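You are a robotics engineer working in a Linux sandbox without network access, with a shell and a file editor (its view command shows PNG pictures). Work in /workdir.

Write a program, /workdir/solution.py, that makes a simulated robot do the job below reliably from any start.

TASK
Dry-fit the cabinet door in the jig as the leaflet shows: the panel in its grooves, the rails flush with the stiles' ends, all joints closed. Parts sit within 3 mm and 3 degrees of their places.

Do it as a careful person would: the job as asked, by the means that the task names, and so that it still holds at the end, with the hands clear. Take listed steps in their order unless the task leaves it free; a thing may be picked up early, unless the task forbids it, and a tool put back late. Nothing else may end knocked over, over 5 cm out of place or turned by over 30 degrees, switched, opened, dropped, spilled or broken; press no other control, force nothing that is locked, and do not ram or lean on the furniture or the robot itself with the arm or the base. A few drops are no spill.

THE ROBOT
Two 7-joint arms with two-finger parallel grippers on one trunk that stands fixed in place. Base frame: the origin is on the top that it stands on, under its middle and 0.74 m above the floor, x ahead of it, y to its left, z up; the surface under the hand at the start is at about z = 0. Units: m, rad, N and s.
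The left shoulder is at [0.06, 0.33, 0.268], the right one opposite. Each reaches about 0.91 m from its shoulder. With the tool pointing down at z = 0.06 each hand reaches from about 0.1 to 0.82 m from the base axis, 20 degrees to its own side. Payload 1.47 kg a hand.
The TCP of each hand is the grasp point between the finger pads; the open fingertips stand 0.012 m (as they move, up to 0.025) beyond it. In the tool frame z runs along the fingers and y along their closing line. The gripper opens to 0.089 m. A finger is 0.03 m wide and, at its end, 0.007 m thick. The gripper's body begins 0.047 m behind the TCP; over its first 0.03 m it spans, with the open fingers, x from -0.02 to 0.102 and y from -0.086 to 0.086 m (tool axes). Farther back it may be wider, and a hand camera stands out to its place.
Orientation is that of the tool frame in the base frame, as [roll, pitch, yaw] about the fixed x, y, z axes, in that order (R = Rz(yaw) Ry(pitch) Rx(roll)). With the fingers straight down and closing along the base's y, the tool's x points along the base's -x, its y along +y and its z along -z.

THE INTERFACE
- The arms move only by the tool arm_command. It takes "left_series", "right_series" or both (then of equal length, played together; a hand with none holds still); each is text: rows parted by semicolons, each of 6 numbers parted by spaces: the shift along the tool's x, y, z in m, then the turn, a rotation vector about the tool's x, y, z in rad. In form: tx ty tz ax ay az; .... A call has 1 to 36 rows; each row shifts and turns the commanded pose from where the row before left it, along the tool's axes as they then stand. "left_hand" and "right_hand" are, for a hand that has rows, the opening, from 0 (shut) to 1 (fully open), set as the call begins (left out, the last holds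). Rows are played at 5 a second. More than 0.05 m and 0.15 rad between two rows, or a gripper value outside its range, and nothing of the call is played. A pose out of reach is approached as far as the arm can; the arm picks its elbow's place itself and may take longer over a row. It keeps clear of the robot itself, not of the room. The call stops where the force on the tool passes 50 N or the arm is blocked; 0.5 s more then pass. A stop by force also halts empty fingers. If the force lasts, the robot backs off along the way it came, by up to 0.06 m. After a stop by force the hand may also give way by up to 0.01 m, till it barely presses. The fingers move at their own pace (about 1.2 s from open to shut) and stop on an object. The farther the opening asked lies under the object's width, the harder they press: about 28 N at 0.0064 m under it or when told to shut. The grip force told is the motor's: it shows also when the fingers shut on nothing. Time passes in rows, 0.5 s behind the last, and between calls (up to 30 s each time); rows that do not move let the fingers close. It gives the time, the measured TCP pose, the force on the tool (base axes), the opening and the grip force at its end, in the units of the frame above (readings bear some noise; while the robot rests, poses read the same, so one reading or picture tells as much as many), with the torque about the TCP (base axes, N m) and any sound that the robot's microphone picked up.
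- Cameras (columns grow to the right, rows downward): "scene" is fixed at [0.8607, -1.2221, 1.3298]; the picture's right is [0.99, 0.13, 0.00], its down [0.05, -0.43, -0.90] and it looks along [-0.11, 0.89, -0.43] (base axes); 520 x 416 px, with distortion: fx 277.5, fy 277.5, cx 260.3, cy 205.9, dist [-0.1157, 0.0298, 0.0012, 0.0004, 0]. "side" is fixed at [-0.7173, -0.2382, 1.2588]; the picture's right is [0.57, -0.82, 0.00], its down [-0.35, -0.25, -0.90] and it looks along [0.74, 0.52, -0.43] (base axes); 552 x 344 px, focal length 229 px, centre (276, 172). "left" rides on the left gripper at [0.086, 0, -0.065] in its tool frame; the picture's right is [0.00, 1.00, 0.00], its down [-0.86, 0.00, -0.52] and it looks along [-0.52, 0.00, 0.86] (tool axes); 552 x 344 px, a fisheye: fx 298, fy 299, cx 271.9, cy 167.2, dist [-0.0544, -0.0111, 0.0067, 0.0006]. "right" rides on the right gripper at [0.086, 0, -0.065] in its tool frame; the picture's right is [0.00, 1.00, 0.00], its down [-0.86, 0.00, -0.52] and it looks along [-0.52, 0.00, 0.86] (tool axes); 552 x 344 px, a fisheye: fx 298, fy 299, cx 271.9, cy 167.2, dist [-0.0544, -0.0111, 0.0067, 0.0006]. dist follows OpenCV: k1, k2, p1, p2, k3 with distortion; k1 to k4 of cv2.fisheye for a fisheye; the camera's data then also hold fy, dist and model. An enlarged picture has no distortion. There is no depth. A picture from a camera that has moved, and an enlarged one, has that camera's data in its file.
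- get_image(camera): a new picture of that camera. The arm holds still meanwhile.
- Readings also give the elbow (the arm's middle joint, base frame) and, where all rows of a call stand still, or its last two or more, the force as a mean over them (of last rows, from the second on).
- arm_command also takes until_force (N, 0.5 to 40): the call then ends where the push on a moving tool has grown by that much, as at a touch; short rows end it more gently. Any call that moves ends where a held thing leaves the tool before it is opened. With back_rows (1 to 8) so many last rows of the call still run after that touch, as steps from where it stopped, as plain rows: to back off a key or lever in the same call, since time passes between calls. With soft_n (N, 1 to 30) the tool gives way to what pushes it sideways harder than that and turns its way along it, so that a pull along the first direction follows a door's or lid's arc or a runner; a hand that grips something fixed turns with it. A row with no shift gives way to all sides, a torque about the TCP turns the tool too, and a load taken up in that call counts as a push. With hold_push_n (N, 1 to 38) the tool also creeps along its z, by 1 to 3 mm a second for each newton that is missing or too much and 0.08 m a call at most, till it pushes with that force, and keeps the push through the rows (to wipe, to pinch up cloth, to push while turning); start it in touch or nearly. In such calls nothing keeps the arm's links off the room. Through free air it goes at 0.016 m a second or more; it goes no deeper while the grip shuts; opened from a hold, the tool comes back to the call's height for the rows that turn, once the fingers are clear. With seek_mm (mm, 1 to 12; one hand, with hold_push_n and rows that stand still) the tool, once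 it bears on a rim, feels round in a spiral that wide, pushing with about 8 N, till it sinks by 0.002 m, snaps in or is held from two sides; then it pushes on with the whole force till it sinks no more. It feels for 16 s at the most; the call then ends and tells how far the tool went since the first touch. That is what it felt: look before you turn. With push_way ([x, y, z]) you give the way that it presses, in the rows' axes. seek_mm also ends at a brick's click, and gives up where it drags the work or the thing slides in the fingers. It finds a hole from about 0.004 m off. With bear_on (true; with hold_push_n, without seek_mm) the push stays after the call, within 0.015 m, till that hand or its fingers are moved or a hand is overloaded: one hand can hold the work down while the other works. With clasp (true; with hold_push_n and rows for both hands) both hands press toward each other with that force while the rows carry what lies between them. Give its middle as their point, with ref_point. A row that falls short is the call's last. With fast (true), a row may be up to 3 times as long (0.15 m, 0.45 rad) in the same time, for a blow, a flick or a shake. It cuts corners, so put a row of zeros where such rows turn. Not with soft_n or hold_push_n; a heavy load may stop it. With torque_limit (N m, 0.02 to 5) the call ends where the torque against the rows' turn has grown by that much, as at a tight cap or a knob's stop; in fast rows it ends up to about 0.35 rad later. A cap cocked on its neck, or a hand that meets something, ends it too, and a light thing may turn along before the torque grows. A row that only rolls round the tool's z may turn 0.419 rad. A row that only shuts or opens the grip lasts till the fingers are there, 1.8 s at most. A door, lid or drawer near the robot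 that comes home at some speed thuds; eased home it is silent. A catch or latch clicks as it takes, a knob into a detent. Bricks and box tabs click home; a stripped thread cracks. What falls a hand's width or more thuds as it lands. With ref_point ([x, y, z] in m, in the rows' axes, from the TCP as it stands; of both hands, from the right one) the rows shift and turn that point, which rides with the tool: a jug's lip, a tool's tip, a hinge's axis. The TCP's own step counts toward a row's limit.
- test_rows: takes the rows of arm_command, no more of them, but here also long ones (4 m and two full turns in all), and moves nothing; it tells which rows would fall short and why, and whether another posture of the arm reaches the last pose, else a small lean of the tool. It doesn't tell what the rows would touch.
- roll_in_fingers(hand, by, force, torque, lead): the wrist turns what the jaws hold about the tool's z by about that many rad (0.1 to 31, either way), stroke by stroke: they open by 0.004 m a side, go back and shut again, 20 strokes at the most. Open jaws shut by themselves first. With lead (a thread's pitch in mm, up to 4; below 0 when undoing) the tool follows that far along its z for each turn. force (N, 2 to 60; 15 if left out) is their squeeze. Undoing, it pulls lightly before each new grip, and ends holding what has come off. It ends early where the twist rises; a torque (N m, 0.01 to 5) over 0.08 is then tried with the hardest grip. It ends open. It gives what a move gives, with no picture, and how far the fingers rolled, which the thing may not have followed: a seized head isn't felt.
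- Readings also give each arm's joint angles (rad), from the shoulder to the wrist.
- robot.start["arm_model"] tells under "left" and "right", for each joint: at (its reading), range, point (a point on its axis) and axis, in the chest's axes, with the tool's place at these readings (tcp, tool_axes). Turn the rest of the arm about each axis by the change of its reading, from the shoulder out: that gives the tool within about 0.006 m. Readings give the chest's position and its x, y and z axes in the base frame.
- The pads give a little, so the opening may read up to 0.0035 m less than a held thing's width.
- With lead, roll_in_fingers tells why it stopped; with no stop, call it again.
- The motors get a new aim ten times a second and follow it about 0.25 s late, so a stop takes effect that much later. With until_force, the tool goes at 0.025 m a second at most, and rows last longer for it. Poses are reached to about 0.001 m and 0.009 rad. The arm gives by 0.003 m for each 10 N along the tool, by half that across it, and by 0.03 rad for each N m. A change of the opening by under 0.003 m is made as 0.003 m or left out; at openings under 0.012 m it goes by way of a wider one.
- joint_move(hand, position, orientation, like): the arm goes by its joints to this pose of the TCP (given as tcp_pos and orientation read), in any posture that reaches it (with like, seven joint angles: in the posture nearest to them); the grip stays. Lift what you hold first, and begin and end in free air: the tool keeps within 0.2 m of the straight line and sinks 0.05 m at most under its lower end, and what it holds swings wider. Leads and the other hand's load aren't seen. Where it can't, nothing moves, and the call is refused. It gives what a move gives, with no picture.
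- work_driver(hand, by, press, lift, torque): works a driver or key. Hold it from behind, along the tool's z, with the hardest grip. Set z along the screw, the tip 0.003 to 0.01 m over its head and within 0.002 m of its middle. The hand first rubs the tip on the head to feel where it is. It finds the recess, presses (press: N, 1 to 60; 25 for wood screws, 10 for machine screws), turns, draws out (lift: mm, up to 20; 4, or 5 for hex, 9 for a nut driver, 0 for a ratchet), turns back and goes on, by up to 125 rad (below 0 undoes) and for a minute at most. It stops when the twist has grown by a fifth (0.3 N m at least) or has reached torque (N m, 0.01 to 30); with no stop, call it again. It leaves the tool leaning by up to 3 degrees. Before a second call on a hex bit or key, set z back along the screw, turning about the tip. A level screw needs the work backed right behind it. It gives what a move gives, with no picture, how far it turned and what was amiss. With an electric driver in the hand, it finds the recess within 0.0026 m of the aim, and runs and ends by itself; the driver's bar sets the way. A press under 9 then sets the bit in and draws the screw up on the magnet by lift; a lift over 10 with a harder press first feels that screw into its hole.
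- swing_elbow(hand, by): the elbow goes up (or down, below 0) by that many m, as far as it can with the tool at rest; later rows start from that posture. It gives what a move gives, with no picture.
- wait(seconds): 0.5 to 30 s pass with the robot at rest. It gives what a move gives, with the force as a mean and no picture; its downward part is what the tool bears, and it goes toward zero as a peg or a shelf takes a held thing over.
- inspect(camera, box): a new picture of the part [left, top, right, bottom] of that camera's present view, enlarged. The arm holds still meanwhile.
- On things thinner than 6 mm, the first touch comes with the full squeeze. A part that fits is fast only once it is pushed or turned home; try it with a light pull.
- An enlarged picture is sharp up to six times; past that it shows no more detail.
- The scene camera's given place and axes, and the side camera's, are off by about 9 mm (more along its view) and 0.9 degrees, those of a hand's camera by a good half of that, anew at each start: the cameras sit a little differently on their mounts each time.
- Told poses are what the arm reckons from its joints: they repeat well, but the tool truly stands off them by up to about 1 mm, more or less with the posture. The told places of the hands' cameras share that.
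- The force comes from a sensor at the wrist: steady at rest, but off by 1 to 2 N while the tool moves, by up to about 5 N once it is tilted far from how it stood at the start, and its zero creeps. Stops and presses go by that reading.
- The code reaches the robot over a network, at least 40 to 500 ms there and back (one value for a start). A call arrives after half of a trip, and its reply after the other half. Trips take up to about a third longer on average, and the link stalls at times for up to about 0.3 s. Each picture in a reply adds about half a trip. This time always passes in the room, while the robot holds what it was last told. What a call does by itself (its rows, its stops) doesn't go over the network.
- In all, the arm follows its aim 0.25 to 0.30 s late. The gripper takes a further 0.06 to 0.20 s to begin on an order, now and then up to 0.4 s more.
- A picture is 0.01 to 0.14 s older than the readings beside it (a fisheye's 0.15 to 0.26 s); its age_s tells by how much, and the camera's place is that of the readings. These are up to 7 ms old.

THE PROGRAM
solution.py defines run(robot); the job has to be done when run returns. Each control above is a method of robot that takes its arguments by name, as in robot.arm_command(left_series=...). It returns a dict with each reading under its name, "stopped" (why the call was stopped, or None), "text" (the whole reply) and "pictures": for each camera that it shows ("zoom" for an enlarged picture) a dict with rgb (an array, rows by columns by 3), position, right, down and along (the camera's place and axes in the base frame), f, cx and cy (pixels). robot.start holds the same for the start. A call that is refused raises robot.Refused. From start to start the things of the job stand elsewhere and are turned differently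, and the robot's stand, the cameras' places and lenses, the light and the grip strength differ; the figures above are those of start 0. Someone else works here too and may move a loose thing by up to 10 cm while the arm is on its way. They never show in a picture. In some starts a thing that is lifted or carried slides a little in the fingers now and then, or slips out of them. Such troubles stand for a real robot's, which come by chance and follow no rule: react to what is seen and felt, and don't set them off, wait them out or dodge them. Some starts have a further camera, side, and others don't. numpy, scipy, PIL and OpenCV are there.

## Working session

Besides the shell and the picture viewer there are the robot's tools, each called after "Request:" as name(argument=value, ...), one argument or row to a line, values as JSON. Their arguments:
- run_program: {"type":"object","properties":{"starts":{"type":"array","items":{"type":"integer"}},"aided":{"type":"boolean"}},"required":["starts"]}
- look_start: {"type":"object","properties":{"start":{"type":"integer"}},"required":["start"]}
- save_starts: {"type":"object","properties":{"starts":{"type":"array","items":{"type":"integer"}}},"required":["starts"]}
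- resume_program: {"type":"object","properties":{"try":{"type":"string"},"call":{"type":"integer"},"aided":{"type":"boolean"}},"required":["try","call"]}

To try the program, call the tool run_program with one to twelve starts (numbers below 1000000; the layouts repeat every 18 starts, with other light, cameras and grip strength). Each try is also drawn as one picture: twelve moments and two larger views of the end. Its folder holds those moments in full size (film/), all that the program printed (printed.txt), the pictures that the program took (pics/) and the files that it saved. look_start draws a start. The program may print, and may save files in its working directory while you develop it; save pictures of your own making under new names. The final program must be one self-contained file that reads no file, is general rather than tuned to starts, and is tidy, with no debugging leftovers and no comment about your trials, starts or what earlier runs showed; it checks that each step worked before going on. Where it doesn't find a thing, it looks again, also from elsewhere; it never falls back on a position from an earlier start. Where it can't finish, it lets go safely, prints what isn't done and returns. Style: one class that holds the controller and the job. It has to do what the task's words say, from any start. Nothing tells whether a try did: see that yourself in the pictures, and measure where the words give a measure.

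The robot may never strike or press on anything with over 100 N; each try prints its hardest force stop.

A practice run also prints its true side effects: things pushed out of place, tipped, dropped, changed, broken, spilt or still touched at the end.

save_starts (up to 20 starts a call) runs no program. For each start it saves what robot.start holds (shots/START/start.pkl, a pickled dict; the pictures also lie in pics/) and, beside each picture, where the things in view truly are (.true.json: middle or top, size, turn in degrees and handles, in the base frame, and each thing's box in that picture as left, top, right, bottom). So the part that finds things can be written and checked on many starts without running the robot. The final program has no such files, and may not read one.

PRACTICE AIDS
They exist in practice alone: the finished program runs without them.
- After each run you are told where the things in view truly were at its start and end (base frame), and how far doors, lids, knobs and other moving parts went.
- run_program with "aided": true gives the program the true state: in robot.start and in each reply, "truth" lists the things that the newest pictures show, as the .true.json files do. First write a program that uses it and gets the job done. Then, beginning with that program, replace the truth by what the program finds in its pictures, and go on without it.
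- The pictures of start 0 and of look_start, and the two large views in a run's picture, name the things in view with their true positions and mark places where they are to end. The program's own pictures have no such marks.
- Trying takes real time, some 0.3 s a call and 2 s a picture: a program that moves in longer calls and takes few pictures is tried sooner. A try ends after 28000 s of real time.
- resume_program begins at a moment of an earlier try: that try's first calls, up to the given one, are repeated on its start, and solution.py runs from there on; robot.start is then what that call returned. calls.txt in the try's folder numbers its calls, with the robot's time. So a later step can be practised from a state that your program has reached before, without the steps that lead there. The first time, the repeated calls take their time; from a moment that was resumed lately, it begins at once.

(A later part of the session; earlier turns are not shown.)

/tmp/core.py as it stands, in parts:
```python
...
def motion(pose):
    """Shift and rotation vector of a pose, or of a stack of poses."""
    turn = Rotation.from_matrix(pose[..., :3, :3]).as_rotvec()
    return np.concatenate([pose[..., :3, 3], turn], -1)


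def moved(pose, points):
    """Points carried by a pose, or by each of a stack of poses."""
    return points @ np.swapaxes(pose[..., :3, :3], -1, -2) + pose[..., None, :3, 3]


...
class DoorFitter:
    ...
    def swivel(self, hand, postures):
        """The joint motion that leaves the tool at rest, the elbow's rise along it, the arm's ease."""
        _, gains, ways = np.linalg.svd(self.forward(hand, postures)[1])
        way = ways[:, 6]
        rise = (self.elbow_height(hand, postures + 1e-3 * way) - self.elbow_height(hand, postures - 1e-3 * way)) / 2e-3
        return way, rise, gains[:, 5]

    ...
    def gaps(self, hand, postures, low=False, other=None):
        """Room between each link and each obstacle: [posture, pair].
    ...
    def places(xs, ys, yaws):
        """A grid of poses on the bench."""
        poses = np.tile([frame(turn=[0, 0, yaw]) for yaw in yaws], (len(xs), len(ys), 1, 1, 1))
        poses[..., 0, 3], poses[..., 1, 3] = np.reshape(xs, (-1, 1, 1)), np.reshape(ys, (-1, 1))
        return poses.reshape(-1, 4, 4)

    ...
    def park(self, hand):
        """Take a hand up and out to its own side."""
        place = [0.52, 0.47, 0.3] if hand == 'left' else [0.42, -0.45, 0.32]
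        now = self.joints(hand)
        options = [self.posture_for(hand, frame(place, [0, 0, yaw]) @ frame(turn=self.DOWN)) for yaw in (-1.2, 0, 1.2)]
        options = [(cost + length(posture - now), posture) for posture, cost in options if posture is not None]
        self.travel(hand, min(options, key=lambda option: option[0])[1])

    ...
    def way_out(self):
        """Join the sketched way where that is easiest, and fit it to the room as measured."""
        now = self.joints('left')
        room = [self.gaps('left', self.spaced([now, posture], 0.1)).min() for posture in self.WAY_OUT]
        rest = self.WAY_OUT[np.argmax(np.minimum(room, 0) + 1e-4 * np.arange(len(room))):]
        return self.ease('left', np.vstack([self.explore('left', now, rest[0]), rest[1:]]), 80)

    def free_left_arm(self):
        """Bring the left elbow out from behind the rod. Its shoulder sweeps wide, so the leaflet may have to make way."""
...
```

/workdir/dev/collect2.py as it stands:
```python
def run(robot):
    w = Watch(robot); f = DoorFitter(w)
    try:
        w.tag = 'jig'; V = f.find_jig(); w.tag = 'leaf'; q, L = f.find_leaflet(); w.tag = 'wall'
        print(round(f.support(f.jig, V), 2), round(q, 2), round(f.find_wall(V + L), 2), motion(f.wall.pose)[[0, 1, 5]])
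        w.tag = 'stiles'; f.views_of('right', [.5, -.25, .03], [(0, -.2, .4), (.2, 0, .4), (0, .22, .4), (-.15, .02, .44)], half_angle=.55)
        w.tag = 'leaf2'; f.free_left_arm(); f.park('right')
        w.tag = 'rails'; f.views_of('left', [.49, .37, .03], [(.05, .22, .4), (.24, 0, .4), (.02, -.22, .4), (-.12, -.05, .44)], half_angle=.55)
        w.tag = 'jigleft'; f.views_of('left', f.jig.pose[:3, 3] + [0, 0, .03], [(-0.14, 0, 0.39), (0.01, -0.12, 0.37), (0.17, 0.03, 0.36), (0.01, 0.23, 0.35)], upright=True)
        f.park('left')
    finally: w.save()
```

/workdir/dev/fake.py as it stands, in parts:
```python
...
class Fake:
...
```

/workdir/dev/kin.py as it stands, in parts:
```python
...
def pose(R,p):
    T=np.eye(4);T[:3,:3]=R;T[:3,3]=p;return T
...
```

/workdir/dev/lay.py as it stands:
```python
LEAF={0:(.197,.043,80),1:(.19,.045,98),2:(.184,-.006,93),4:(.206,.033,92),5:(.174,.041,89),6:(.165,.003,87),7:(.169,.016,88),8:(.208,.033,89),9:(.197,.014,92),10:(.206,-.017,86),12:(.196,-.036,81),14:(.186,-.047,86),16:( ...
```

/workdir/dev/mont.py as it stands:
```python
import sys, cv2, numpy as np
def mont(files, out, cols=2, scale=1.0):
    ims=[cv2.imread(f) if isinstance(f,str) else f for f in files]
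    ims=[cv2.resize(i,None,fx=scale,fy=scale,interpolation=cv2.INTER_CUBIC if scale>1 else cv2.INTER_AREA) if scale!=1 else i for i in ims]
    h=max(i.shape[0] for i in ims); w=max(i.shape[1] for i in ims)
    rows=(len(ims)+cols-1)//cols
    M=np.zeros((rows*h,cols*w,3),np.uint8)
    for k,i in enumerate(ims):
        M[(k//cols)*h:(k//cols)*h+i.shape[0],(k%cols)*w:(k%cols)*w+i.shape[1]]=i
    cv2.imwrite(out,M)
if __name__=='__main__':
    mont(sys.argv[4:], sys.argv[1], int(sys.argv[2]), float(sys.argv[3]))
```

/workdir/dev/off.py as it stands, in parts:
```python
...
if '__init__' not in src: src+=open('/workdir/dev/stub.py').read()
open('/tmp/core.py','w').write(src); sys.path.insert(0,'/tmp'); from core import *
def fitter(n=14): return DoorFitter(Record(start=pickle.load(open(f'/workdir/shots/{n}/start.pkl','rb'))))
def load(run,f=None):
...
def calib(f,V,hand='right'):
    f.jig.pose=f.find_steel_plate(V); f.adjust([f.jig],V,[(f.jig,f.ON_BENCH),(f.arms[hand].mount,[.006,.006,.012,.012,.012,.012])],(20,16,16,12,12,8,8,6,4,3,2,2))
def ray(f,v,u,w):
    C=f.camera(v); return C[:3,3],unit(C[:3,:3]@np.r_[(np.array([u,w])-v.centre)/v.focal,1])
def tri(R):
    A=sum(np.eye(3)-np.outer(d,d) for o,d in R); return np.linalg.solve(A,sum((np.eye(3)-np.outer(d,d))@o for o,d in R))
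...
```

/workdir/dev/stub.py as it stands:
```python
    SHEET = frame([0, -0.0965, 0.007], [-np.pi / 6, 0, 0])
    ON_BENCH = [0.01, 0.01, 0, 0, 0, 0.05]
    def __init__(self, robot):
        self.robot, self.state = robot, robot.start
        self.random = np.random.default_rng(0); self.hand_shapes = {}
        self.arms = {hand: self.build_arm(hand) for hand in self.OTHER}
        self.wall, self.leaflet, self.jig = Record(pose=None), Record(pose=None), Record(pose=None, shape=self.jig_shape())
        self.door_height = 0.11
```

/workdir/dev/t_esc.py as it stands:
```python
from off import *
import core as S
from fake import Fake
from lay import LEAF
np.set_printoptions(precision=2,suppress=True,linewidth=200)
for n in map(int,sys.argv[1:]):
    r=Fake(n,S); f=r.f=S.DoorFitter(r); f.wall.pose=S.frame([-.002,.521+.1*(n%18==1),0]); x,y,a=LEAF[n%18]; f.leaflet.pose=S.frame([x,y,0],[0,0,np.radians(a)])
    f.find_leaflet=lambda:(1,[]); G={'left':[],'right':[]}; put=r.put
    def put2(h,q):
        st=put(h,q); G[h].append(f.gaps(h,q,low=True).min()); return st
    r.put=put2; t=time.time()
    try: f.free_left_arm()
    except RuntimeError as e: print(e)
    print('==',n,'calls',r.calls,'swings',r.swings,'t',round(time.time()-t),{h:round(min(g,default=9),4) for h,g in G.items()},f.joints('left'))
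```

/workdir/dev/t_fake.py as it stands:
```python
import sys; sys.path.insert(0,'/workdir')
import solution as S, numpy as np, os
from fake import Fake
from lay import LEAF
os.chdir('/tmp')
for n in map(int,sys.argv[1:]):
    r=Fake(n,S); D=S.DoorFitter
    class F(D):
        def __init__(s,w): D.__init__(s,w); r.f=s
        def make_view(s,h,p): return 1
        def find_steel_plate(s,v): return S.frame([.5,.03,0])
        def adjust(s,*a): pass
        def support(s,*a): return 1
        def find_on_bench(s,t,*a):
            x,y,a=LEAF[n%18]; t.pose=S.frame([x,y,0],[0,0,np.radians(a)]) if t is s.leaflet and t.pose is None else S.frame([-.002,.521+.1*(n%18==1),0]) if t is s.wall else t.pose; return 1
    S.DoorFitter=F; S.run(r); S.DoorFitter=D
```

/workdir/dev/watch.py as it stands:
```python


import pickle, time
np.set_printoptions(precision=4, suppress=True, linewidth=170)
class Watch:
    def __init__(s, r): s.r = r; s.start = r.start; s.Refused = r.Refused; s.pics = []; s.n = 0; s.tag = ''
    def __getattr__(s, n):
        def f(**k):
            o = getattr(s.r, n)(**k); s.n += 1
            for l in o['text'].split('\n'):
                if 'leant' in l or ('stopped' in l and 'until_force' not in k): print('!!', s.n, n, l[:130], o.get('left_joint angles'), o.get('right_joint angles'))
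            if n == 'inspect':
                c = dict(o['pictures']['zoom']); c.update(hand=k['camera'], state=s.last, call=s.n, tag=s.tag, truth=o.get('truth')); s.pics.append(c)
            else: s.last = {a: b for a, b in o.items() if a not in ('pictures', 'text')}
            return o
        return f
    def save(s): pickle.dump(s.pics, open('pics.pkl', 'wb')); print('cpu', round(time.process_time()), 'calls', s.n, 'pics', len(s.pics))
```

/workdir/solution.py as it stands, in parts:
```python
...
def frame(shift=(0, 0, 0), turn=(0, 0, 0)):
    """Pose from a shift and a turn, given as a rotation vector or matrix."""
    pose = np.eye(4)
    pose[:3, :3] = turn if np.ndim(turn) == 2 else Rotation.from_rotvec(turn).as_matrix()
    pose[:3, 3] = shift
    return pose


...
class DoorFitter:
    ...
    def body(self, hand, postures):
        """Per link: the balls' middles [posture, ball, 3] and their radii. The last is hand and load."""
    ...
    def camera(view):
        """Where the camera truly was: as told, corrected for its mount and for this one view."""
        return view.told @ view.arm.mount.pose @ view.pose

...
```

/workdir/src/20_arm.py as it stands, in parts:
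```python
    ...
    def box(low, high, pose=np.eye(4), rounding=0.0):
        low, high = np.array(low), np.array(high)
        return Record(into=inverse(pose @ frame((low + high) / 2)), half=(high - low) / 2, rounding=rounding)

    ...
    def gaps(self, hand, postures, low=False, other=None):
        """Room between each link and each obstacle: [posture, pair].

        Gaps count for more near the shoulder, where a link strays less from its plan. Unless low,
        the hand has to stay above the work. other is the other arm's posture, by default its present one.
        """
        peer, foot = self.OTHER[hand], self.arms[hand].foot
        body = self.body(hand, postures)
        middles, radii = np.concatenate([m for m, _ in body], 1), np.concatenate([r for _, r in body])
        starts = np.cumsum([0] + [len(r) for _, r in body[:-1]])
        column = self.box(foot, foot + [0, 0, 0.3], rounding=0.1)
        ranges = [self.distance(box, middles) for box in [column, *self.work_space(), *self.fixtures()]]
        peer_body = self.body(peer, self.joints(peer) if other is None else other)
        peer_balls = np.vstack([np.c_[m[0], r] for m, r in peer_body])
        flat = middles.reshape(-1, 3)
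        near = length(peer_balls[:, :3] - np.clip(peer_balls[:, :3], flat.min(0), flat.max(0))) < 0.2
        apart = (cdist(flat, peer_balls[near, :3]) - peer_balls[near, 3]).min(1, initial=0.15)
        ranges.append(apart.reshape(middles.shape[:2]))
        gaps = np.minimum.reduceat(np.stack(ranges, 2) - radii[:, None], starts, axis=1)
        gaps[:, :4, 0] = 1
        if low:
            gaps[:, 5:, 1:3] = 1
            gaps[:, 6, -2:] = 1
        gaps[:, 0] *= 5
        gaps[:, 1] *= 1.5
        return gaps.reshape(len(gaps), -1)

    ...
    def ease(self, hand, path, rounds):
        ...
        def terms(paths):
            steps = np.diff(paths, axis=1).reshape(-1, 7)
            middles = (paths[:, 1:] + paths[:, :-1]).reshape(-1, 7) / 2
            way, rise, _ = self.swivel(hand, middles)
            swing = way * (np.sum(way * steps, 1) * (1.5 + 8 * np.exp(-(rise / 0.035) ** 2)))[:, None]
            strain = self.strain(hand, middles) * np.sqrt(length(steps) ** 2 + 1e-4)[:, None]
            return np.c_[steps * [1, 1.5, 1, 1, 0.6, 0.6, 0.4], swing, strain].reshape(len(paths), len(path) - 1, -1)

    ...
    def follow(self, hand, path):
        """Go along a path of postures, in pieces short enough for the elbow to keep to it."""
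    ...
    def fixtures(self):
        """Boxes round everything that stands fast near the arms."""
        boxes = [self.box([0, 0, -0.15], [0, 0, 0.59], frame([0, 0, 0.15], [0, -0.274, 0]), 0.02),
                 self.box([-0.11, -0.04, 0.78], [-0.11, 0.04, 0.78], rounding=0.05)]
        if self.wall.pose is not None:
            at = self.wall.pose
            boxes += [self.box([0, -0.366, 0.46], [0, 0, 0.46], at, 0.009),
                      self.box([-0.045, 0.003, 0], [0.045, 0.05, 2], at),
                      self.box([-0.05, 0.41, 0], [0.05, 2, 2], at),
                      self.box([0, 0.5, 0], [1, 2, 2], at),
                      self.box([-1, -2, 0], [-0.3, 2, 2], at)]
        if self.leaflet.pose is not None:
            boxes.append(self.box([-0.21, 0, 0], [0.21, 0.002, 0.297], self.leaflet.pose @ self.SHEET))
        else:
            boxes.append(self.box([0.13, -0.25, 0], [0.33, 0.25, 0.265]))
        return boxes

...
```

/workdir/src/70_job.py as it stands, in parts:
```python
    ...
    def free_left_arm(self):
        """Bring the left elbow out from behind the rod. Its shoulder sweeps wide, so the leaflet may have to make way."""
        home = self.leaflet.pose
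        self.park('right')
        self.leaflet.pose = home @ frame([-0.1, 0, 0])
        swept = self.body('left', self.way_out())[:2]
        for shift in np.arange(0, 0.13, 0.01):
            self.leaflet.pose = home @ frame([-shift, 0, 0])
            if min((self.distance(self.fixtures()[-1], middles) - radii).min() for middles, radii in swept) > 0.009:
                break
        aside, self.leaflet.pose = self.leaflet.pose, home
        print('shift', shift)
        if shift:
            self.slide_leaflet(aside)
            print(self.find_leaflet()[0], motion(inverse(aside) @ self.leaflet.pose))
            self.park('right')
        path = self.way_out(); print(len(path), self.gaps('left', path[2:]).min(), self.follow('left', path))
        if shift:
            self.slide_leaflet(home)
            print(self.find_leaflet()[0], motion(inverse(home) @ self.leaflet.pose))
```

```bash
cd /workdir
grep -il "light" shots/*/pics/*.true.json | head -3; cat > /tmp/t1.py <<'E'
from off import *
f,V=load('016_start14'); calib(f,V[:4])
for q in ([-0.51, -1.173, -0.047, 1.496, -0.386, 1.775, 1.393],[-0.602, -1.176, -0.115, 1.517, -0.215, 1.658, 1.517]):
    B=f.body('left',np.array(q))
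    for k in (2,3): print(k,np.c_[B[k][0][0],B[k][1]][:len(f.LINKS[k])])
ims=[]
for k,(u,w) in zip((10,11,12),((350,450),(190,455),(190,480))):
    print(f.camera(V[k])[:3,3])
    im=cv2.resize(cv2.getRectSubPix(V[k].rgb[:,:,::-1].copy(),(200,160),(u-.5,w-.5)),None,fx=3,fy=3,interpolation=cv2.INTER_CUBIC); ims.append(im)
mont(ims,'view/a.png',3,1)
E
dev/py /tmp/t1.py
```

```text
2 [[-0.1958  0.2732  0.4256  0.04  ]
 [-0.2387  0.2524  0.5322  0.039 ]
 [-0.2027  0.1899  0.5312  0.043 ]
 [-0.1842  0.2042  0.6003  0.043 ]]
3 [[-0.1766  0.2101  0.6288  0.042 ]
 [-0.1939  0.2579  0.7132  0.032 ]
 [-0.1777  0.2741  0.7826  0.037 ]]
2 [[-0.1933  0.2511  0.42    0.04  ]
 [-0.2359  0.232   0.5271  0.039 ]
 [-0.1928  0.1743  0.5306  0.043 ]
 [-0.1776  0.1949  0.599   0.043 ]]
3 [[-0.1713  0.2034  0.6271  0.042 ]
 [-0.1911  0.2604  0.705   0.032 ]
 [-0.1781  0.283   0.7733  0.037 ]]
[ 0.3858 -0.1096  0.4153]
[0.4302 0.013  0.6598]
[ 0.3086 -0.1299  0.6187]
```

View /workdir/view/a.png

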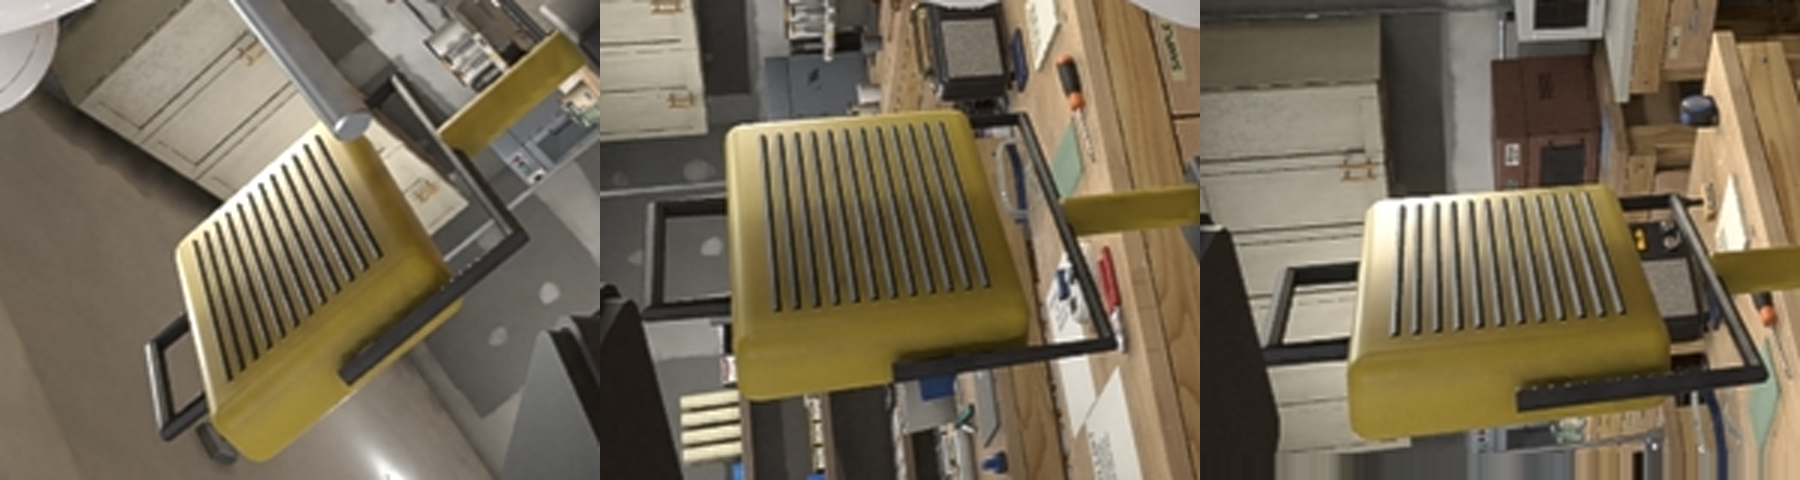

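```bash
cd /workdir && cat > /tmp/t1.py <<'E'
from off import *
f,V=load('016_start14'); calib(f,V[:4])
O=((250,370),(90,375),(90,400))
for name,P in dict(yoke_near=((526,238),(1116,348),(1765,378)),yoke_far=((394,76),(1025,116),(1673,197)),pivot=((345,377),(895,370),(1518,400)),fin_top_near=((230,380),(777,310),(1394,335)),fin_top_far=((194,240),(762,138),(1399,207)),fin_bot_near=((381,256),(987,287),(1621,313)),fin_bot_far=((318,135),(943,124),(1589,193)),handle=((163,437),(643,318),(1264,360))).items():
    print(name,tri([ray(f,V[10+i],O[i][0]+(P[i][0]-600*i)/3,O[i][1]+P[i][1]/3) for i in range(3)]))
E
dev/py /tmp/t1.py
```

```text
yoke_near [-0.2975  0.2077  0.46  ]
yoke_far [-0.4145  0.4246  0.4639]
pivot [-0.2983  0.2123  0.5914]
fin_top_near [-0.2938  0.2555  0.6531]
fin_top_far [-0.3827  0.4096  0.6537]
fin_bot_near [-0.2951  0.2551  0.5319]
fin_bot_far [-0.3793  0.4063  0.53  ]
handle [-0.3305  0.2729  0.7258]
```

```bash
cd /workdir && python3 - <<'E'
p='src/20_arm.py'; s=open(p).read()
a=s.index("            boxes += [self.box([0, -0.366"); b=s.index("        if self.leaflet.pose is not None:")
s=s[:a]+'''            rod = self.box([0, -0.366, 0.46], [0, 0, 0.46], at, 0.009)
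            stud = self.box([-0.045, 0.003, 0], [0.045, 0.05, 2], at)
            lamp = self.box([-0.125, -0.037, 0.45], [0.125, 0.037, 0.73], at @ frame([-0.354, -0.203, 0], [0, 0, 2.065]))
            beyond = [([-0.05, 0.41, 0], [0.05, 2, 2]), ([0, 0.5, 0], [1, 2, 2]), ([-1, -2, 0], [-0.31, 2, 2])]
            boxes += [rod, stud, lamp] + [self.box(low, high, at) for low, high in beyond]
'''+s[b:]
s=s.replace('"""Boxes round everything that stands fast near the arms."""','"""Boxes round what stands near the arms: the camera mast, the room and, last, the leaflet."""')
open(p,'w').write(s)
E
cat src/*.py dev/watch.py dev/collect2.py > solution.py; (dev/py dev/t_esc.py 0 2 9 1 >/tmp/o1 2>&1) & dev/py dev/t_esc.py 5 6 12 7 | grep -v "^1 "; wait; grep -v "^1 " /tmp/o1
```

```text
shift 0.07
124 0.013996080939348215 None
== 0 calls 69 swings 15 t 9 {'left': np.float64(-0.0024), 'right': np.float64(0.0202)} [ 0.01  0.4  -0.42  1.25  0.01  1.55 -0.  ]
shift 0.04
141 0.014110654722228277 None
== 2 calls 66 swings 20 t 10 {'left': np.float64(0.0136), 'right': np.float64(0.0203)} [ 0.04  0.41 -0.45  1.25  0.02  1.55 -0.01]
shift 0.05
141 0.014083426060492028 None
== 9 calls 66 swings 18 t 10 {'left': np.float64(0.0155), 'right': np.float64(0.0202)} [ 0.01  0.4  -0.41  1.25  0.    1.55 -0.  ]
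shift 0.06
134 0.01400177745903404 None
== 1 calls 52 swings 13 t 10 {'left': np.float64(0.0116), 'right': np.float64(0.0202)} [-0.    0.4  -0.4   1.25 -0.    1.55  0.  ]
Traceback (most recent call last):
  File "/workdir/dev/t_esc.py", line 7, in <module>
    r=Fake(n,S); f=r.f=S.DoorFitter(r); f.wall.pose=S.frame([-.002,.521+.1*(n%18==1),0]); x,y,a=LEAF[n%18]; f.leaflet.pose=S.frame([x,y,0],[0,0,np.radians(a)])
                       ^^^^^^^^^^^^
AttributeError: module 'core' has no attribute 'DoorFitter'
```

```bash
cd /workdir && python3 - <<'E'
p='dev/off.py'; s=open(p).read()
s=s.replace("open('/tmp/core.py','w').write(src);","open(f'/tmp/core{os.getpid()}','w').write(src); os.replace(f'/tmp/core{os.getpid()}','/tmp/core.py');")
s+='''NAMES='column loose door mast head rod stud lamp far far2 back leaflet peer'.split()
def worst(f,h,q,**k):
    g=f.gaps(h,q,**k)[0]; n=len(NAMES); return [(int(i//n),NAMES[i%n],round(float(g[i]),3)) for i in np.argsort(g)[:2]]
'''
open(p,'w').write(s)
E
cat > /tmp/t3.py <<'E'
from off import *
import core as S
from fake import Fake
from lay import LEAF
np.set_printoptions(precision=2,suppress=True,linewidth=200)
n=int(sys.argv[1])
r=Fake(n,S); f=r.f=S.DoorFitter(r); f.wall.pose=S.frame([-.002,.521+.1*(n%18==1),0]); x,y,a=LEAF[n%18]; f.leaflet.pose=S.frame([x,y,0],[0,0,np.radians(a)])
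f.find_leaflet=lambda:(1,[]); e=f.ease
def ease(h,p,k):
    o=e(h,p,k)
    if h=='left' and k==4: print(r.calls,len(o),p[0],worst(f,h,o[0])[:1],f.swivel(h,o[:1])[1],f.gaps(h,o[:20]).min().round(3))
    return o
f.ease=ease; f.free_left_arm()
E
dev/py /tmp/t3.py 0 | head -42
```

```text
shift 0.07
1 [ 0.  0.  0.  0.  0. -0.]
16 118 [-0.57 -0.92  0.4   2.3   0.29  1.52  2.65] [(2, 'rod', 0.04)] [0.05] 0.04
17 116 [-0.6  -0.94  0.38  2.27  0.28  1.54  2.57] [(2, 'rod', 0.042)] [0.05] 0.042
18 113 [-0.64 -0.97  0.35  2.2   0.25  1.57  2.41] [(2, 'rod', 0.046)] [0.05] 0.042
19 110 [-0.69 -1.    0.32  2.13  0.21  1.61  2.24] [(1, 'rod', 0.049)] [0.04] 0.043
20 107 [-0.72 -1.02  0.29  2.05  0.17  1.63  2.07] [(1, 'rod', 0.049)] [0.04] 0.043
21 105 [-0.76 -1.04  0.25  1.97  0.15  1.65  1.89] [(1, 'rod', 0.045)] [0.04] 0.04
22 101 [-0.7  -1.04  0.12  1.81  0.02  1.68  1.68] [(1, 'rod', 0.058)] [0.02] 0.032
23 99 [-0.68 -1.05  0.07  1.74 -0.03  1.7   1.61] [(1, 'rod', 0.064)] [0.01] 0.032
24 98 [-0.68 -1.06  0.05  1.72 -0.05  1.7   1.59] [(6, 'stud', 0.06)] [0.01] 0.031
25 96 [-0.67 -1.07  0.03  1.68 -0.08  1.72  1.55] [(6, 'stud', 0.05)] [0.] 0.026
26 97 [-0.67 -1.08 -0.01  1.6  -0.15  1.75  1.47] [(2, 'lamp', 0.034)] [-0.] 0.025
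27 96 [-0.67 -1.08 -0.03  1.58 -0.17  1.76  1.46] [(2, 'lamp', 0.032)] [-0.] 0.023
28 95 [-0.68 -1.09 -0.05  1.55 -0.2   1.77  1.43] [(2, 'lamp', 0.026)] [-0.] 0.023
29 94 [-0.67 -1.12 -0.07  1.52 -0.26  1.78  1.35] [(2, 'lamp', 0.012)] [-0.01] 0.012
30 93 [-0.66 -1.13 -0.08  1.51 -0.27  1.78  1.34] [(2, 'lamp', 0.01)] [-0.01] 0.01
31 99 [-0.66 -1.13 -0.08  1.51 -0.28  1.78  1.32] [(2, 'lamp', 0.008)] [-0.01] 0.008
32 96 [-0.72 -1.13 -0.08  1.5  -0.33  1.8   1.35] [(2, 'lamp', 0.021)] [-0.01] 0.021
33 92 [-0.86 -1.18 -0.19  1.5  -0.2   1.72  1.14] [(3, 'lamp', 0.043)] [-0.02] 0.023
34 89 [-0.81 -1.19 -0.09  1.57 -0.27  1.58  0.95] [(2, 'lamp', 0.041)] [-0.01] 0.023
35 89 [-0.81 -1.19 -0.06  1.59 -0.28  1.56  0.93] [(2, 'lamp', 0.044)] [-0.01] 0.023
36 88 [-0.81 -1.18 -0.03  1.61 -0.29  1.53  0.9 ] [(2, 'lamp', 0.048)] [-0.] 0.023
37 88 [-0.83 -1.17  0.04  1.66 -0.33  1.47  0.87] [(6, 'stud', 0.058)] [0.01] 0.024
38 87 [-0.83 -1.16  0.09  1.67 -0.34  1.46  0.86] [(2, 'mast', 0.055)] [0.01] 0.023
39 84 [-0.94 -1.16  0.11  1.7  -0.27  1.4   0.78] [(2, 'mast', 0.038)] [0.02] 0.023
40 83 [-0.99 -1.16  0.18  1.72 -0.33  1.35  0.77] [(2, 'mast', 0.037)] [0.03] 0.023
41 82 [-1.01 -1.16  0.21  1.72 -0.35  1.34  0.77] [(2, 'mast', 0.034)] [0.03] 0.023
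42 80 [-1.12 -1.19  0.22  1.73 -0.29  1.29  0.7 ] [(2, 'rod', 0.031)] [0.03] 0.023
43 77 [-1.24 -1.23  0.26  1.73 -0.28  1.26  0.66] [(2, 'rod', 0.024)] [0.04] 0.023
44 78 [-1.31 -1.25  0.33  1.71 -0.32  1.24  0.66] [(2, 'rod', 0.023)] [0.05] 0.023
45 77 [-1.37 -1.26  0.34  1.71 -0.3   1.23  0.65] [(2, 'rod', 0.027)] [0.05] 0.027
46 74 [-1.49 -1.28  0.38  1.7  -0.27  1.22  0.62] [(2, 'rod', 0.036)] [0.05] 0.036
47 70 [-1.68 -1.23  0.51  1.68 -0.26  1.19  0.53] [(2, 'rod', 0.044)] [0.06] 0.039
48 53 [-1.77 -0.59  0.59  1.75 -0.14  1.39  0.24] [(1, 'rod', 0.043)] [0.04] 0.014
49 46 [-1.73 -0.33  0.56  1.73 -0.02  1.41  0.09] [(1, 'rod', 0.027)] [0.01] 0.014
50 46 [-1.69 -0.23  0.59  1.73  0.04  1.4   0.05] [(1, 'rod', 0.021)] [0.01] 0.014
51 43 [-1.63 -0.11  0.63  1.72  0.16  1.42 -0.08] [(1, 'rod', 0.016)] [0.] 0.014
52 42 [-1.54  0.03  0.72  1.72  0.23  1.44 -0.18] [(1, 'rod', 0.016)] [0.] 0.016
53 66 [-1.47  0.08  0.79  1.71  0.24  1.44 -0.19] [(1, 'rod', 0.018)] [0.] 0.018
54 63 [-1.3   0.24  1.    1.67  0.42  1.57 -0.36] [(1, 'rod', 0.034)] [-0.01] 0.034
55 41 [-0.93  0.77  0.74  1.44  0.77  0.9  -0.52] [(6, 'door', 0.082)] [-0.04] 0.058
```

```bash
cd /workdir && python3 - <<'E'
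p='src/20_arm.py'; s=open(p).read()
s=s.replace("(1.5 + 8 * np.exp(-(rise / 0.035) ** 2))","(1.5 + 25 * np.exp(-(rise / 0.03) ** 2))")
open(p,'w').write(s)
E
cat > dev/t_esc2.py <<'E'
from off import *
import core as S
from fake import Fake
out=[]
for n in map(int,sys.argv[1:]):
    r=Fake(n,S,.05); f=r.f=S.DoorFitter(r); f.wall.pose=S.frame([-.002,.519+.1*(n%18==1),0]); f.leaflet.pose=S.frame([.19,-.045,0],[0,0,1.55]); t=time.time()
    try:
        f.park('right'); r.trace=[]; P=f.way_out(); f.follow('left',P); g=f.gaps('left',np.array(r.trace[4:])).min(1); k=g.argmin()
        print(n,len(P),r.calls,round(time.time()-t),worst(f,'left',r.trace[4+k])[0],end=' | ',flush=True)
    except RuntimeError as e: print(n,e)
E
(dev/py dev/t_esc2.py $(seq 0 17) >/tmp/o1 2>&1) & dev/py dev/t_esc2.py $(seq 36 53); wait; cat /tmp/o1
```

```text
36 126 23 5 (1, 'rod', 0.016) | 37 116 15 3 (1, 'rod', 0.009) | 38 143 28 6 (1, 'rod', 0.016) | 39 113 23 5 (1, 'rod', 0.015) | 40 129 19 3 (1, 'rod', 0.011) | 41 140 14 4 (1, 'rod', 0.015) | 42 146 27 6 (1, 'rod', 0.015) | 43 124 15 4 (1, 'rod', 0.015) | 44 128 13 3 (1, 'rod', 0.015) | 45 142 29 6 (2, 'lamp', 0.011) | 46 120 14 3 (1, 'rod', 0.015) | 47 183 27 7 (1, 'rod', 0.015) | 48 112 6 3 (1, 'rod', 0.014) | 49 121 13 3 (1, 'rod', 0.011) | 50 116 27 5 (1, 'rod', 0.016) | 51 123 22 5 (1, 'rod', 0.015) | 52 124 23 5 (1, 'rod', 0.015) | 53 123 16 3 (1, 'rod', 0.01) | 0 130 23 5 (1, 'rod', 0.015) | 1 137 15 4 (1, 'rod', 0.014) | 2 142 28 7 (1, 'rod', 0.015) | 3 114 24 5 (1, 'rod', 0.015) | 4 128 23 5 (1, 'rod', 0.015) | 5 131 21 3 (1, 'rod', 0.011) | 6 144 24 5 (1, 'rod', 0.015) | 7 124 18 3 (1, 'rod', 0.011) | 8 124 13 3 (1, 'rod', 0.015) | 9 142 26 6 (1, 'rod', 0.015) | 10 110 22 5 (1, 'rod', 0.015) | 11 139 14 3 (1, 'rod', 0.012) | 12 128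 26 6 (1, 'rod', 0.015) | 13 125 12 3 (1, 'rod', 0.015) | 14 94 7 2 (1, 'rod', 0.011) | 15 111 25 5 (1, 'rod', 0.015) | 16 120 7 2 (1, 'rod', 0.015) | 17 172 20 5 (1, 'rod', 0.015) | 
```

```bash
cd /workdir && sed -i "s/print('!!', s.n, n, l\[:130\], o.get('left_joint angles'), o.get('right_joint angles'))/print('!!', s.n, n, l[:130], o.get(('left' if 'left' in l or 'left_series' in k else 'right') + '_joint angles'))/" dev/watch.py && cat src/*.py dev/watch.py dev/collect2.py > solution.py
```

```text
(no output)
```

Request:
run_program(
  starts=[1,2,3,5,7,9,11,13],
  aided=true,
)

```text
start 1: the program ran to its end; ended at 400 s after 151 calls; force stops 0; side effects: none; picture: runs/019_start1/film.png
truly, at the start (base frame, m): door jig middle [0.529, 0.128, 0.055], turned -2.0 degrees; grooved stile middle [0.508, -0.056, 0.029], turned 4.0 degrees; tenoned rail middle [0.379, 0.455, 0.047], turned -105.0 degrees; tenoned rail middle [0.472, 0.571, 0.051], turned 94.0 degrees; thin door panel middle [0.443, 0.493, 0.056], turned 89.0 degrees; grooved stile middle [0.498, -0.202, 0.038], turned -179.0 degrees; leaflet middle [0.19, 0.045, 0.133], turned 98.0 degrees; stile board middle [0.498, -0.167, 0.011], turned 91.0 degrees
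truly, at the end (base frame, m): door jig middle [0.529, 0.128, 0.055], turned -2.0 degrees; grooved stile middle [0.508, -0.056, 0.029], turned 4.0 degrees; tenoned rail middle [0.379, 0.455, 0.047], turned -105.0 degrees; tenoned rail middle [0.472, 0.571, 0.051], turned 94.0 degrees; thin door panel middle [0.443, 0.493, 0.056], turned 89.0 degrees; grooved stile middle [0.498, -0.202, 0.038], turned -179.0 degrees; rail board middle [0.492, 0.492, 0.012], turned 89.0 degrees; stile board middle [0.498, -0.167, 0.011], turned 91.0 degrees
0.83 0.8 0.76 [-0.0001  0.6225 -0.0035]
shift 0.05
0.7484002306104952 [ 0.0117 -0.0009  0.      0.      0.     -0.0073]
107 0.006108228715735579 None
0.8142045231997236 [-0.0122 -0.0002 -0.     -0.     -0.     -0.0119]
cpu 22 calls 151 pics 24

start 2: the program ran to its end; ended at 555 s after 225 calls; force stops 0; side effects: none; picture: runs/019_start2/film.png
truly, at the start (base frame, m): door jig middle [0.502, 0.016, 0.055], turned 163.0 degrees; grooved stile middle [0.525, -0.197, 0.034], turned -41.0 degrees; tenoned rail middle [0.35, 0.405, 0.047], turned -109.0 degrees; tenoned rail middle [0.451, 0.393, 0.051], turned -70.0 degrees; thin door panel middle [0.417, 0.403, 0.056], turned 110.0 degrees; grooved stile middle [0.461, -0.32, 0.038], turned 156.0 degrees; leaflet middle [0.184, -0.006, 0.133], turned 93.0 degrees
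truly, at the end (base frame, m): door jig middle [0.502, 0.016, 0.055], turned 163.0 degrees; grooved stile middle [0.525, -0.197, 0.034], turned -41.0 degrees; tenoned rail middle [0.35, 0.405, 0.047], turned -109.0 degrees; tenoned rail middle [0.451, 0.393, 0.051], turned -70.0 degrees; thin door panel middle [0.417, 0.403, 0.056], turned 110.0 degrees; grooved stile middle [0.461, -0.32, 0.038], turned 156.0 degrees; rail board middle [0.463, 0.42, 0.012], turned 110.0 degrees; stile board middle [0.475, -0.288, 0.011], turned 66.0 degrees
truly, parts that move: work light switch turns from -24 (shut) to 24 (open) degrees: -24 at the start, -24 to -24 on the way, -24 at the end
0.79 0.74 0.62 [-0.0065  0.5152  0.007 ]
shift 0.04
0.7313137534731057 [ 0.0013 -0.0002  0.     -0.      0.      0.0118]
181 0.018360470218016373 None
0.7277426139114775 [-0.0016 -0.0005 -0.      0.     -0.     -0.0004]
cpu 61 calls 225 pics 25

start 3: the program ran to its end; ended at 432 s after 216 calls; force stops 0; side effects: none; picture: runs/019_start3/film.png
truly, at the start (base frame, m): 
truly, at the end (base frame, m): 
0.76 0.72 0.64 [ 0.0019  0.5224 -0.0045]
shift 0.01
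!! 60 arm_command the right upper arm leant on something, up to 4 N [-0.105, 0.752, -0.003, 0.654, 0.892, 2.395, -0.644]
0.7171343594503774 [ 0.0004  0.0002 -0.      0.      0.     -0.0062]
107 0.005260641669664244 None
0.734311580333678 [ 0.0024  0.0003  0.     -0.     -0.     -0.0065]
cpu 26 calls 216 pics 25

start 5: the program ran to its end; ended at 446 s after 191 calls; force stops 0; side effects: none; picture: runs/019_start5/film.png
truly, at the start (base frame, m): door jig middle [0.45, 0.02, 0.055], turned 25.0 degrees; grooved stile middle [0.435, -0.205, 0.01], turned 14.0 degrees; tenoned rail middle [0.611, 0.449, 0.047], turned 74.0 degrees; tenoned rail middle [0.586, 0.337, 0.047], turned 83.0 degrees; thin door panel middle [0.421, 0.341, 0.056], turned 114.0 degrees; grooved stile middle [0.511, -0.339, 0.038], turned -161.0 degrees; leaflet middle [0.174, 0.041, 0.133], turned 89.0 degrees; rail board middle [0.462, 0.359, 0.012], turned 114.0 degrees
truly, at the end (base frame, m): door jig middle [0.45, 0.02, 0.055], turned 25.0 degrees; grooved stile middle [0.435, -0.205, 0.01], turned 14.0 degrees; tenoned rail middle [0.611, 0.449, 0.047], turned 74.0 degrees; tenoned rail middle [0.586, 0.337, 0.047], turned 83.0 degrees; thin door panel middle [0.421, 0.341, 0.056], turned 114.0 degrees; grooved stile middle [0.511, -0.339, 0.038], turned -161.0 degrees; rail board middle [0.462, 0.359, 0.012], turned 114.0 degrees; stile board middle [0.5, -0.306, 0.011], turned 109.0 degrees
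0.58 0.65 0.53 [ 0.0016  0.5232 -0.004 ]
shift 0.08
0.6512882357823305 [ 0.0051 -0.0046 -0.      0.      0.     -0.0058]
!! 78 arm_command the left upper arm leant on something, up to 8 N [-1.316, -1.279, 0.442, 1.765, -0.178, 1.143, -0.281]
119 0.005430352301639421 None
0.729245413203635 [-0.0051 -0.0047  0.     -0.      0.     -0.0141]
cpu 24 calls 191 pics 25

start 7: the program ran to its end; ended at 376 s after 169 calls; force stops 0; side effects: none; picture: runs/019_start7/film.png
truly, at the start (base frame, m): door jig middle [0.477, -0.062, 0.055], turned 173.0 degrees; grooved stile middle [0.485, -0.388, 0.029], turned 167.0 degrees; tenoned rail middle [0.604, 0.239, 0.047], turned -56.0 degrees; tenoned rail middle [0.491, 0.42, 0.042], turned -86.0 degrees; thin door panel middle [0.456, 0.387, 0.056], turned 94.0 degrees; grooved stile middle [0.547, -0.285, 0.038], turned -177.0 degrees; leaflet middle [0.169, 0.016, 0.133], turned 88.0 degrees; stile board middle [0.545, -0.25, 0.011], turned 93.0 degrees; rail board middle [0.505, 0.39, 0.012], turned 94.0 degrees
truly, at the end (base frame, m): door jig middle [0.477, -0.062, 0.055], turned 173.0 degrees; grooved stile middle [0.485, -0.388, 0.029], turned 167.0 degrees; tenoned rail middle [0.604, 0.239, 0.047], turned -56.0 degrees; tenoned rail middle [0.491, 0.42, 0.042], turned -86.0 degrees; thin door panel middle [0.456, 0.387, 0.056], turned 94.0 degrees; grooved stile middle [0.547, -0.285, 0.038], turned -177.0 degrees; rail board middle [0.505, 0.39, 0.012], turned 94.0 degrees; stile board middle [0.545, -0.25, 0.011], turned 93.0 degrees
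0.79 0.8 0.74 [ 0.0011  0.5208 -0.0025]
shift 0.07
0.7905912086703006 [ 0.0011 -0.      0.      0.      0.      0.0012]
122 0.006067609639815997 None
0.7929863015056374 [ 0.0005 -0.001  -0.      0.      0.     -0.0037]
cpu 19 calls 169 pics 25

start 9: the program ran to its end; ended at 467 s after 225 calls; force stops 0; side effects: none; picture: runs/019_start9/film.png
truly, at the start (base frame, m): door jig middle [0.478, 0.121, 0.055], turned 172.0 degrees; grooved stile middle [0.551, -0.152, 0.035], turned 46.0 degrees; tenoned rail middle [0.531, 0.495, 0.047], turned -42.0 degrees; tenoned rail middle [0.357, 0.276, 0.015], turned 1.0 degrees; thin door panel middle [0.418, 0.355, 0.056], turned 90.0 degrees; grooved stile middle [0.524, -0.296, 0.038], turned 175.0 degrees; leaflet middle [0.197, 0.014, 0.133], turned 92.0 degrees
truly, at the end (base frame, m): door jig middle [0.478, 0.121, 0.055], turned 172.0 degrees; grooved stile middle [0.551, -0.152, 0.035], turned 46.0 degrees; tenoned rail middle [0.531, 0.495, 0.047], turned -42.0 degrees; tenoned rail middle [0.357, 0.276, 0.015], turned 1.0 degrees; thin door panel middle [0.418, 0.355, 0.056], turned 90.0 degrees; grooved stile middle [0.524, -0.296, 0.038], turned 175.0 degrees; rail board middle [0.463, 0.355, 0.012], turned 90.0 degrees; stile board middle [0.527, -0.261, 0.011], turned 85.0 degrees
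truly, parts that move: work light head turns from 0 (shut) to 60 (open) degrees: 0 at the start, 0 to 0 on the way, 0 at the end
0.85 0.8 0.72 [ 0.0016  0.5216 -0.0051]
shift 0.05
0.7990771661178825 [ 0.0007 -0.0018  0.      0.      0.      0.0025]
142 0.006064132977699883 None
0.7461676820578088 [ 0.0009 -0.0007  0.      0.      0.     -0.0128]
cpu 26 calls 225 pics 25

start 11: the program ran to its end; ended at 394 s after 166 calls; force stops 0; side effects: none; picture: runs/019_start11/film.png
truly, at the start (base frame, m): 
truly, at the end (base frame, m): 
0.84 0.79 0.73 [ 0.0001  0.5195 -0.0025]
shift 0.05
0.8105600841087169 [-0.0006  0.0009  0.     -0.     -0.     -0.0043]
117 0.0059972398317003975 None
0.803517687651085 [-0.0016 -0.0006  0.     -0.     -0.     -0.0071]
cpu 23 calls 166 pics 25

start 13: the program ran to its end; ended at 426 s after 153 calls; force stops 0; side effects: none; picture: runs/019_start13/film.png
truly, at the start (base frame, m): 
truly, at the end (base frame, m): 
0.81 0.79 0.77 [-0.0012  0.5201 -0.0008]
shift 0.06
0.7887395560689271 [-0.0005 -0.0015  0.      0.      0.     -0.008 ]
!! 78 arm_command the left upper arm leant on something, up to 4 N [-1.494, -1.258, 0.494, 1.717, -0.354, 1.077, -0.459]
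119 0.007314284216280498 None
0.7785604513422448 [ 0.0013 -0.0022  0.     -0.     -0.     -0.0067]
cpu 26 calls 153 pics 25
```

```bash
cd /workdir
cat >> dev/off.py <<'E'
def tag(V,*t): return [v for v in V if v.c['tag'] in t]
E
cat > /tmp/t1.py <<'E'
from off import *
for n,h,q in ((3,'right',[-0.105, 0.752, -0.003, 0.654, 0.892, 2.395, -0.644]),(5,'left',[-1.316, -1.279, 0.442, 1.765, -0.178, 1.143, -0.281]),(13,'left',[-1.494, -1.258, 0.494, 1.717, -0.354, 1.077, -0.459])):
  f,V=load(f'019_start{n}',fitter(n)); calib(f,tag(V,'jig'))
  f.find_on_bench(f.leaflet,tag(V,'leaf2')[:2],f.places(np.arange(.12,.27,.006),np.arange(-.13,.13,.008),np.arange(1.25,1.9,.03)),[f.jig]); f.wall.pose=frame([0,.521,0])
  print(n,motion(f.leaflet.pose),worst(f,h,np.array(q)),moved(f.leaflet.pose@f.SHEET,np.array([[-.209,0,.299],[.209,0,.299]])))
  print([v.c['state']['right_joint angles'] for v in tag(V,'leaf2')[:2]])
  if h=='left':
    for j in np.arange(-.4,-1.6,-.1): print(round(j,1),worst(f,h,np.array([j,-1.2]+q[2:]))[0],(f.gaps(h,np.array([j,-1.2]+q[2:]))[0,11]/5).round(4),end='; ')
E
dev/py /tmp/t1.py; grep -n "^ *7[6-8]\b" runs/019_start5/calls.txt | cut -c1-200;  grep -n "^ *7[6-8]\b" runs/019_start13/calls.txt | awk '{print length($0)}'
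```

```text
3 [ 0.199  -0.0134  0.     -0.     -0.      1.4299] [(0, 'leaflet', 0.044), (2, 'peer', 0.107)] [[ 0.1172 -0.2129  0.2659]
 [ 0.1759  0.2009  0.2659]]
[[-0.18, -0.01, -0.169, 1.517, 0.62, 2.131, 0.002], [-0.105, 0.75, -0.005, 0.658, 0.89, 2.395, -0.648]]
5 [ 0.1802 -0.0344 -0.     -0.      0.      1.5157] [(2, 'rod', 0.026), (2, 'mast', 0.032)] [[ 0.1158 -0.2402  0.2659]
 [ 0.1388  0.1772  0.2659]]
[[0.19, 0.197, -0.414, 1.162, 0.553, 2.285, 0.841], [0.325, 0.476, -0.18, 0.759, 0.663, 2.288, 0.005]]
-0.4 (4, 'head', 0.029) 0.0465; -0.5 (2, 'lamp', 0.047) 0.0458; -0.6 (2, 'mast', 0.054) 0.0457; -0.7 (2, 'mast', 0.038) 0.0442; -0.8 (2, 'mast', 0.022) 0.041; -0.9 (2, 'mast', 0.017) 0.037; -1.0 (2, 'mast', 0.023) 0.0327; -1.1 (2, 'rod', 0.023) 0.0269; -1.2 (2, 'rod', 0.015) 0.0213; -1.3 (2, 'rod', 0.013) 0.0163; -1.4 (2, 'rod', 0.013) 0.0142; -1.5 (2, 'rod', 0.018) 0.0151; -1.6 (2, 'rod', 0.027) 0.0191; 13 [ 0.2113 -0.0223  0.     -0.     -0.      1.6075] [(2, 'rod', 0.03), (0, 'leaflet', 0.043)] [[ 0.166  -0.2331  0.2659]
 [ 0.1506  0.1846  0.2659]]
[[-0.279, -0.017, -0.077, 1.524, 0.62, 2.126, -0.005], [-0.518, 0.613, 0.003, 0.754, 0.93, 2.463, -0.602]]
-0.4 (4, 'head', 0.006) 0.0474; -0.5 (3, 'head', 0.032) 0.0457; -0.6 (2, 'mast', 0.042) 0.0453; -0.7 (2, 'mast', 0.028) 0.0447; -0.8 (2, 'mast', 0.014) 0.0432; -0.9 (2, 'mast', 0.009) 0.0399; -1.0 (2, 'mast', 0.018) 0.0356; -1.1 (2, 'rod', 0.023) 0.031; -1.2 (2, 'rod', 0.016) 0.0255; -1.3 (2, 'rod', 0.012) 0.0197; -1.4 (2, 'rod', 0.014) 0.0152; -1.5 (2, 'rod', 0.017) 0.0137; -1.6 (2, 'rod', 0.027) 0.0152; 76:76 184.1 s arm_command
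77:77 185.1 s swing_elbow
78:78 186.3 s arm_command
25
25
25
```

```bash
cd /workdir && python3 - <<'E'
p='src/20_arm.py'; s=open(p).read()
s=s.replace("[0.21, 0.002, 0.297], self.leaflet.pose @ self.SHEET))","[0.21, 0.002, 0.297], self.leaflet.pose @ self.SHEET, 0.009))")
s=s.replace("gaps[:, 6, -2:] = 1","gaps[:, 5:, -2] = gaps[:, 6, -1] = 1")
open(p,'w').write(s)
p='src/70_job.py'; s=open(p).read()
s=s.replace("in swept) > 0.009:","in swept) > 0.006:")
open(p,'w').write(s)
E
cat src/*.py dev/watch.py dev/collect2.py > solution.py; (dev/py dev/t_fake.py 4 6 14 8 >/tmp/o1 2>&1) & dev/py dev/t_fake.py 5 17 16 10 | grep -v "^1 "; wait; grep -v "^1 " /tmp/o1
```

```text
shift 0.1
125 0.008083463305792616 None
cpu 22 calls 146 pics 25
shift 0.08
135 0.008345475783718241 None
cpu 49 calls 163 pics 25
shift 0.0
136 0.015265941753917277 None
cpu 63 calls 97 pics 21
shift 0.02
113 0.00822942327660572 None
cpu 87 calls 168 pics 25
shift 0.07
129 0.008240220326240652 None
cpu 36 calls 171 pics 24
shift 0.06
144 0.007842765972268951 None
cpu 57 calls 174 pics 25
shift 0.0
97 0.01206832528411141 None
cpu 68 calls 90 pics 21
shift 0.07
127 0.008179862036094936 None
cpu 89 calls 153 pics 25
```

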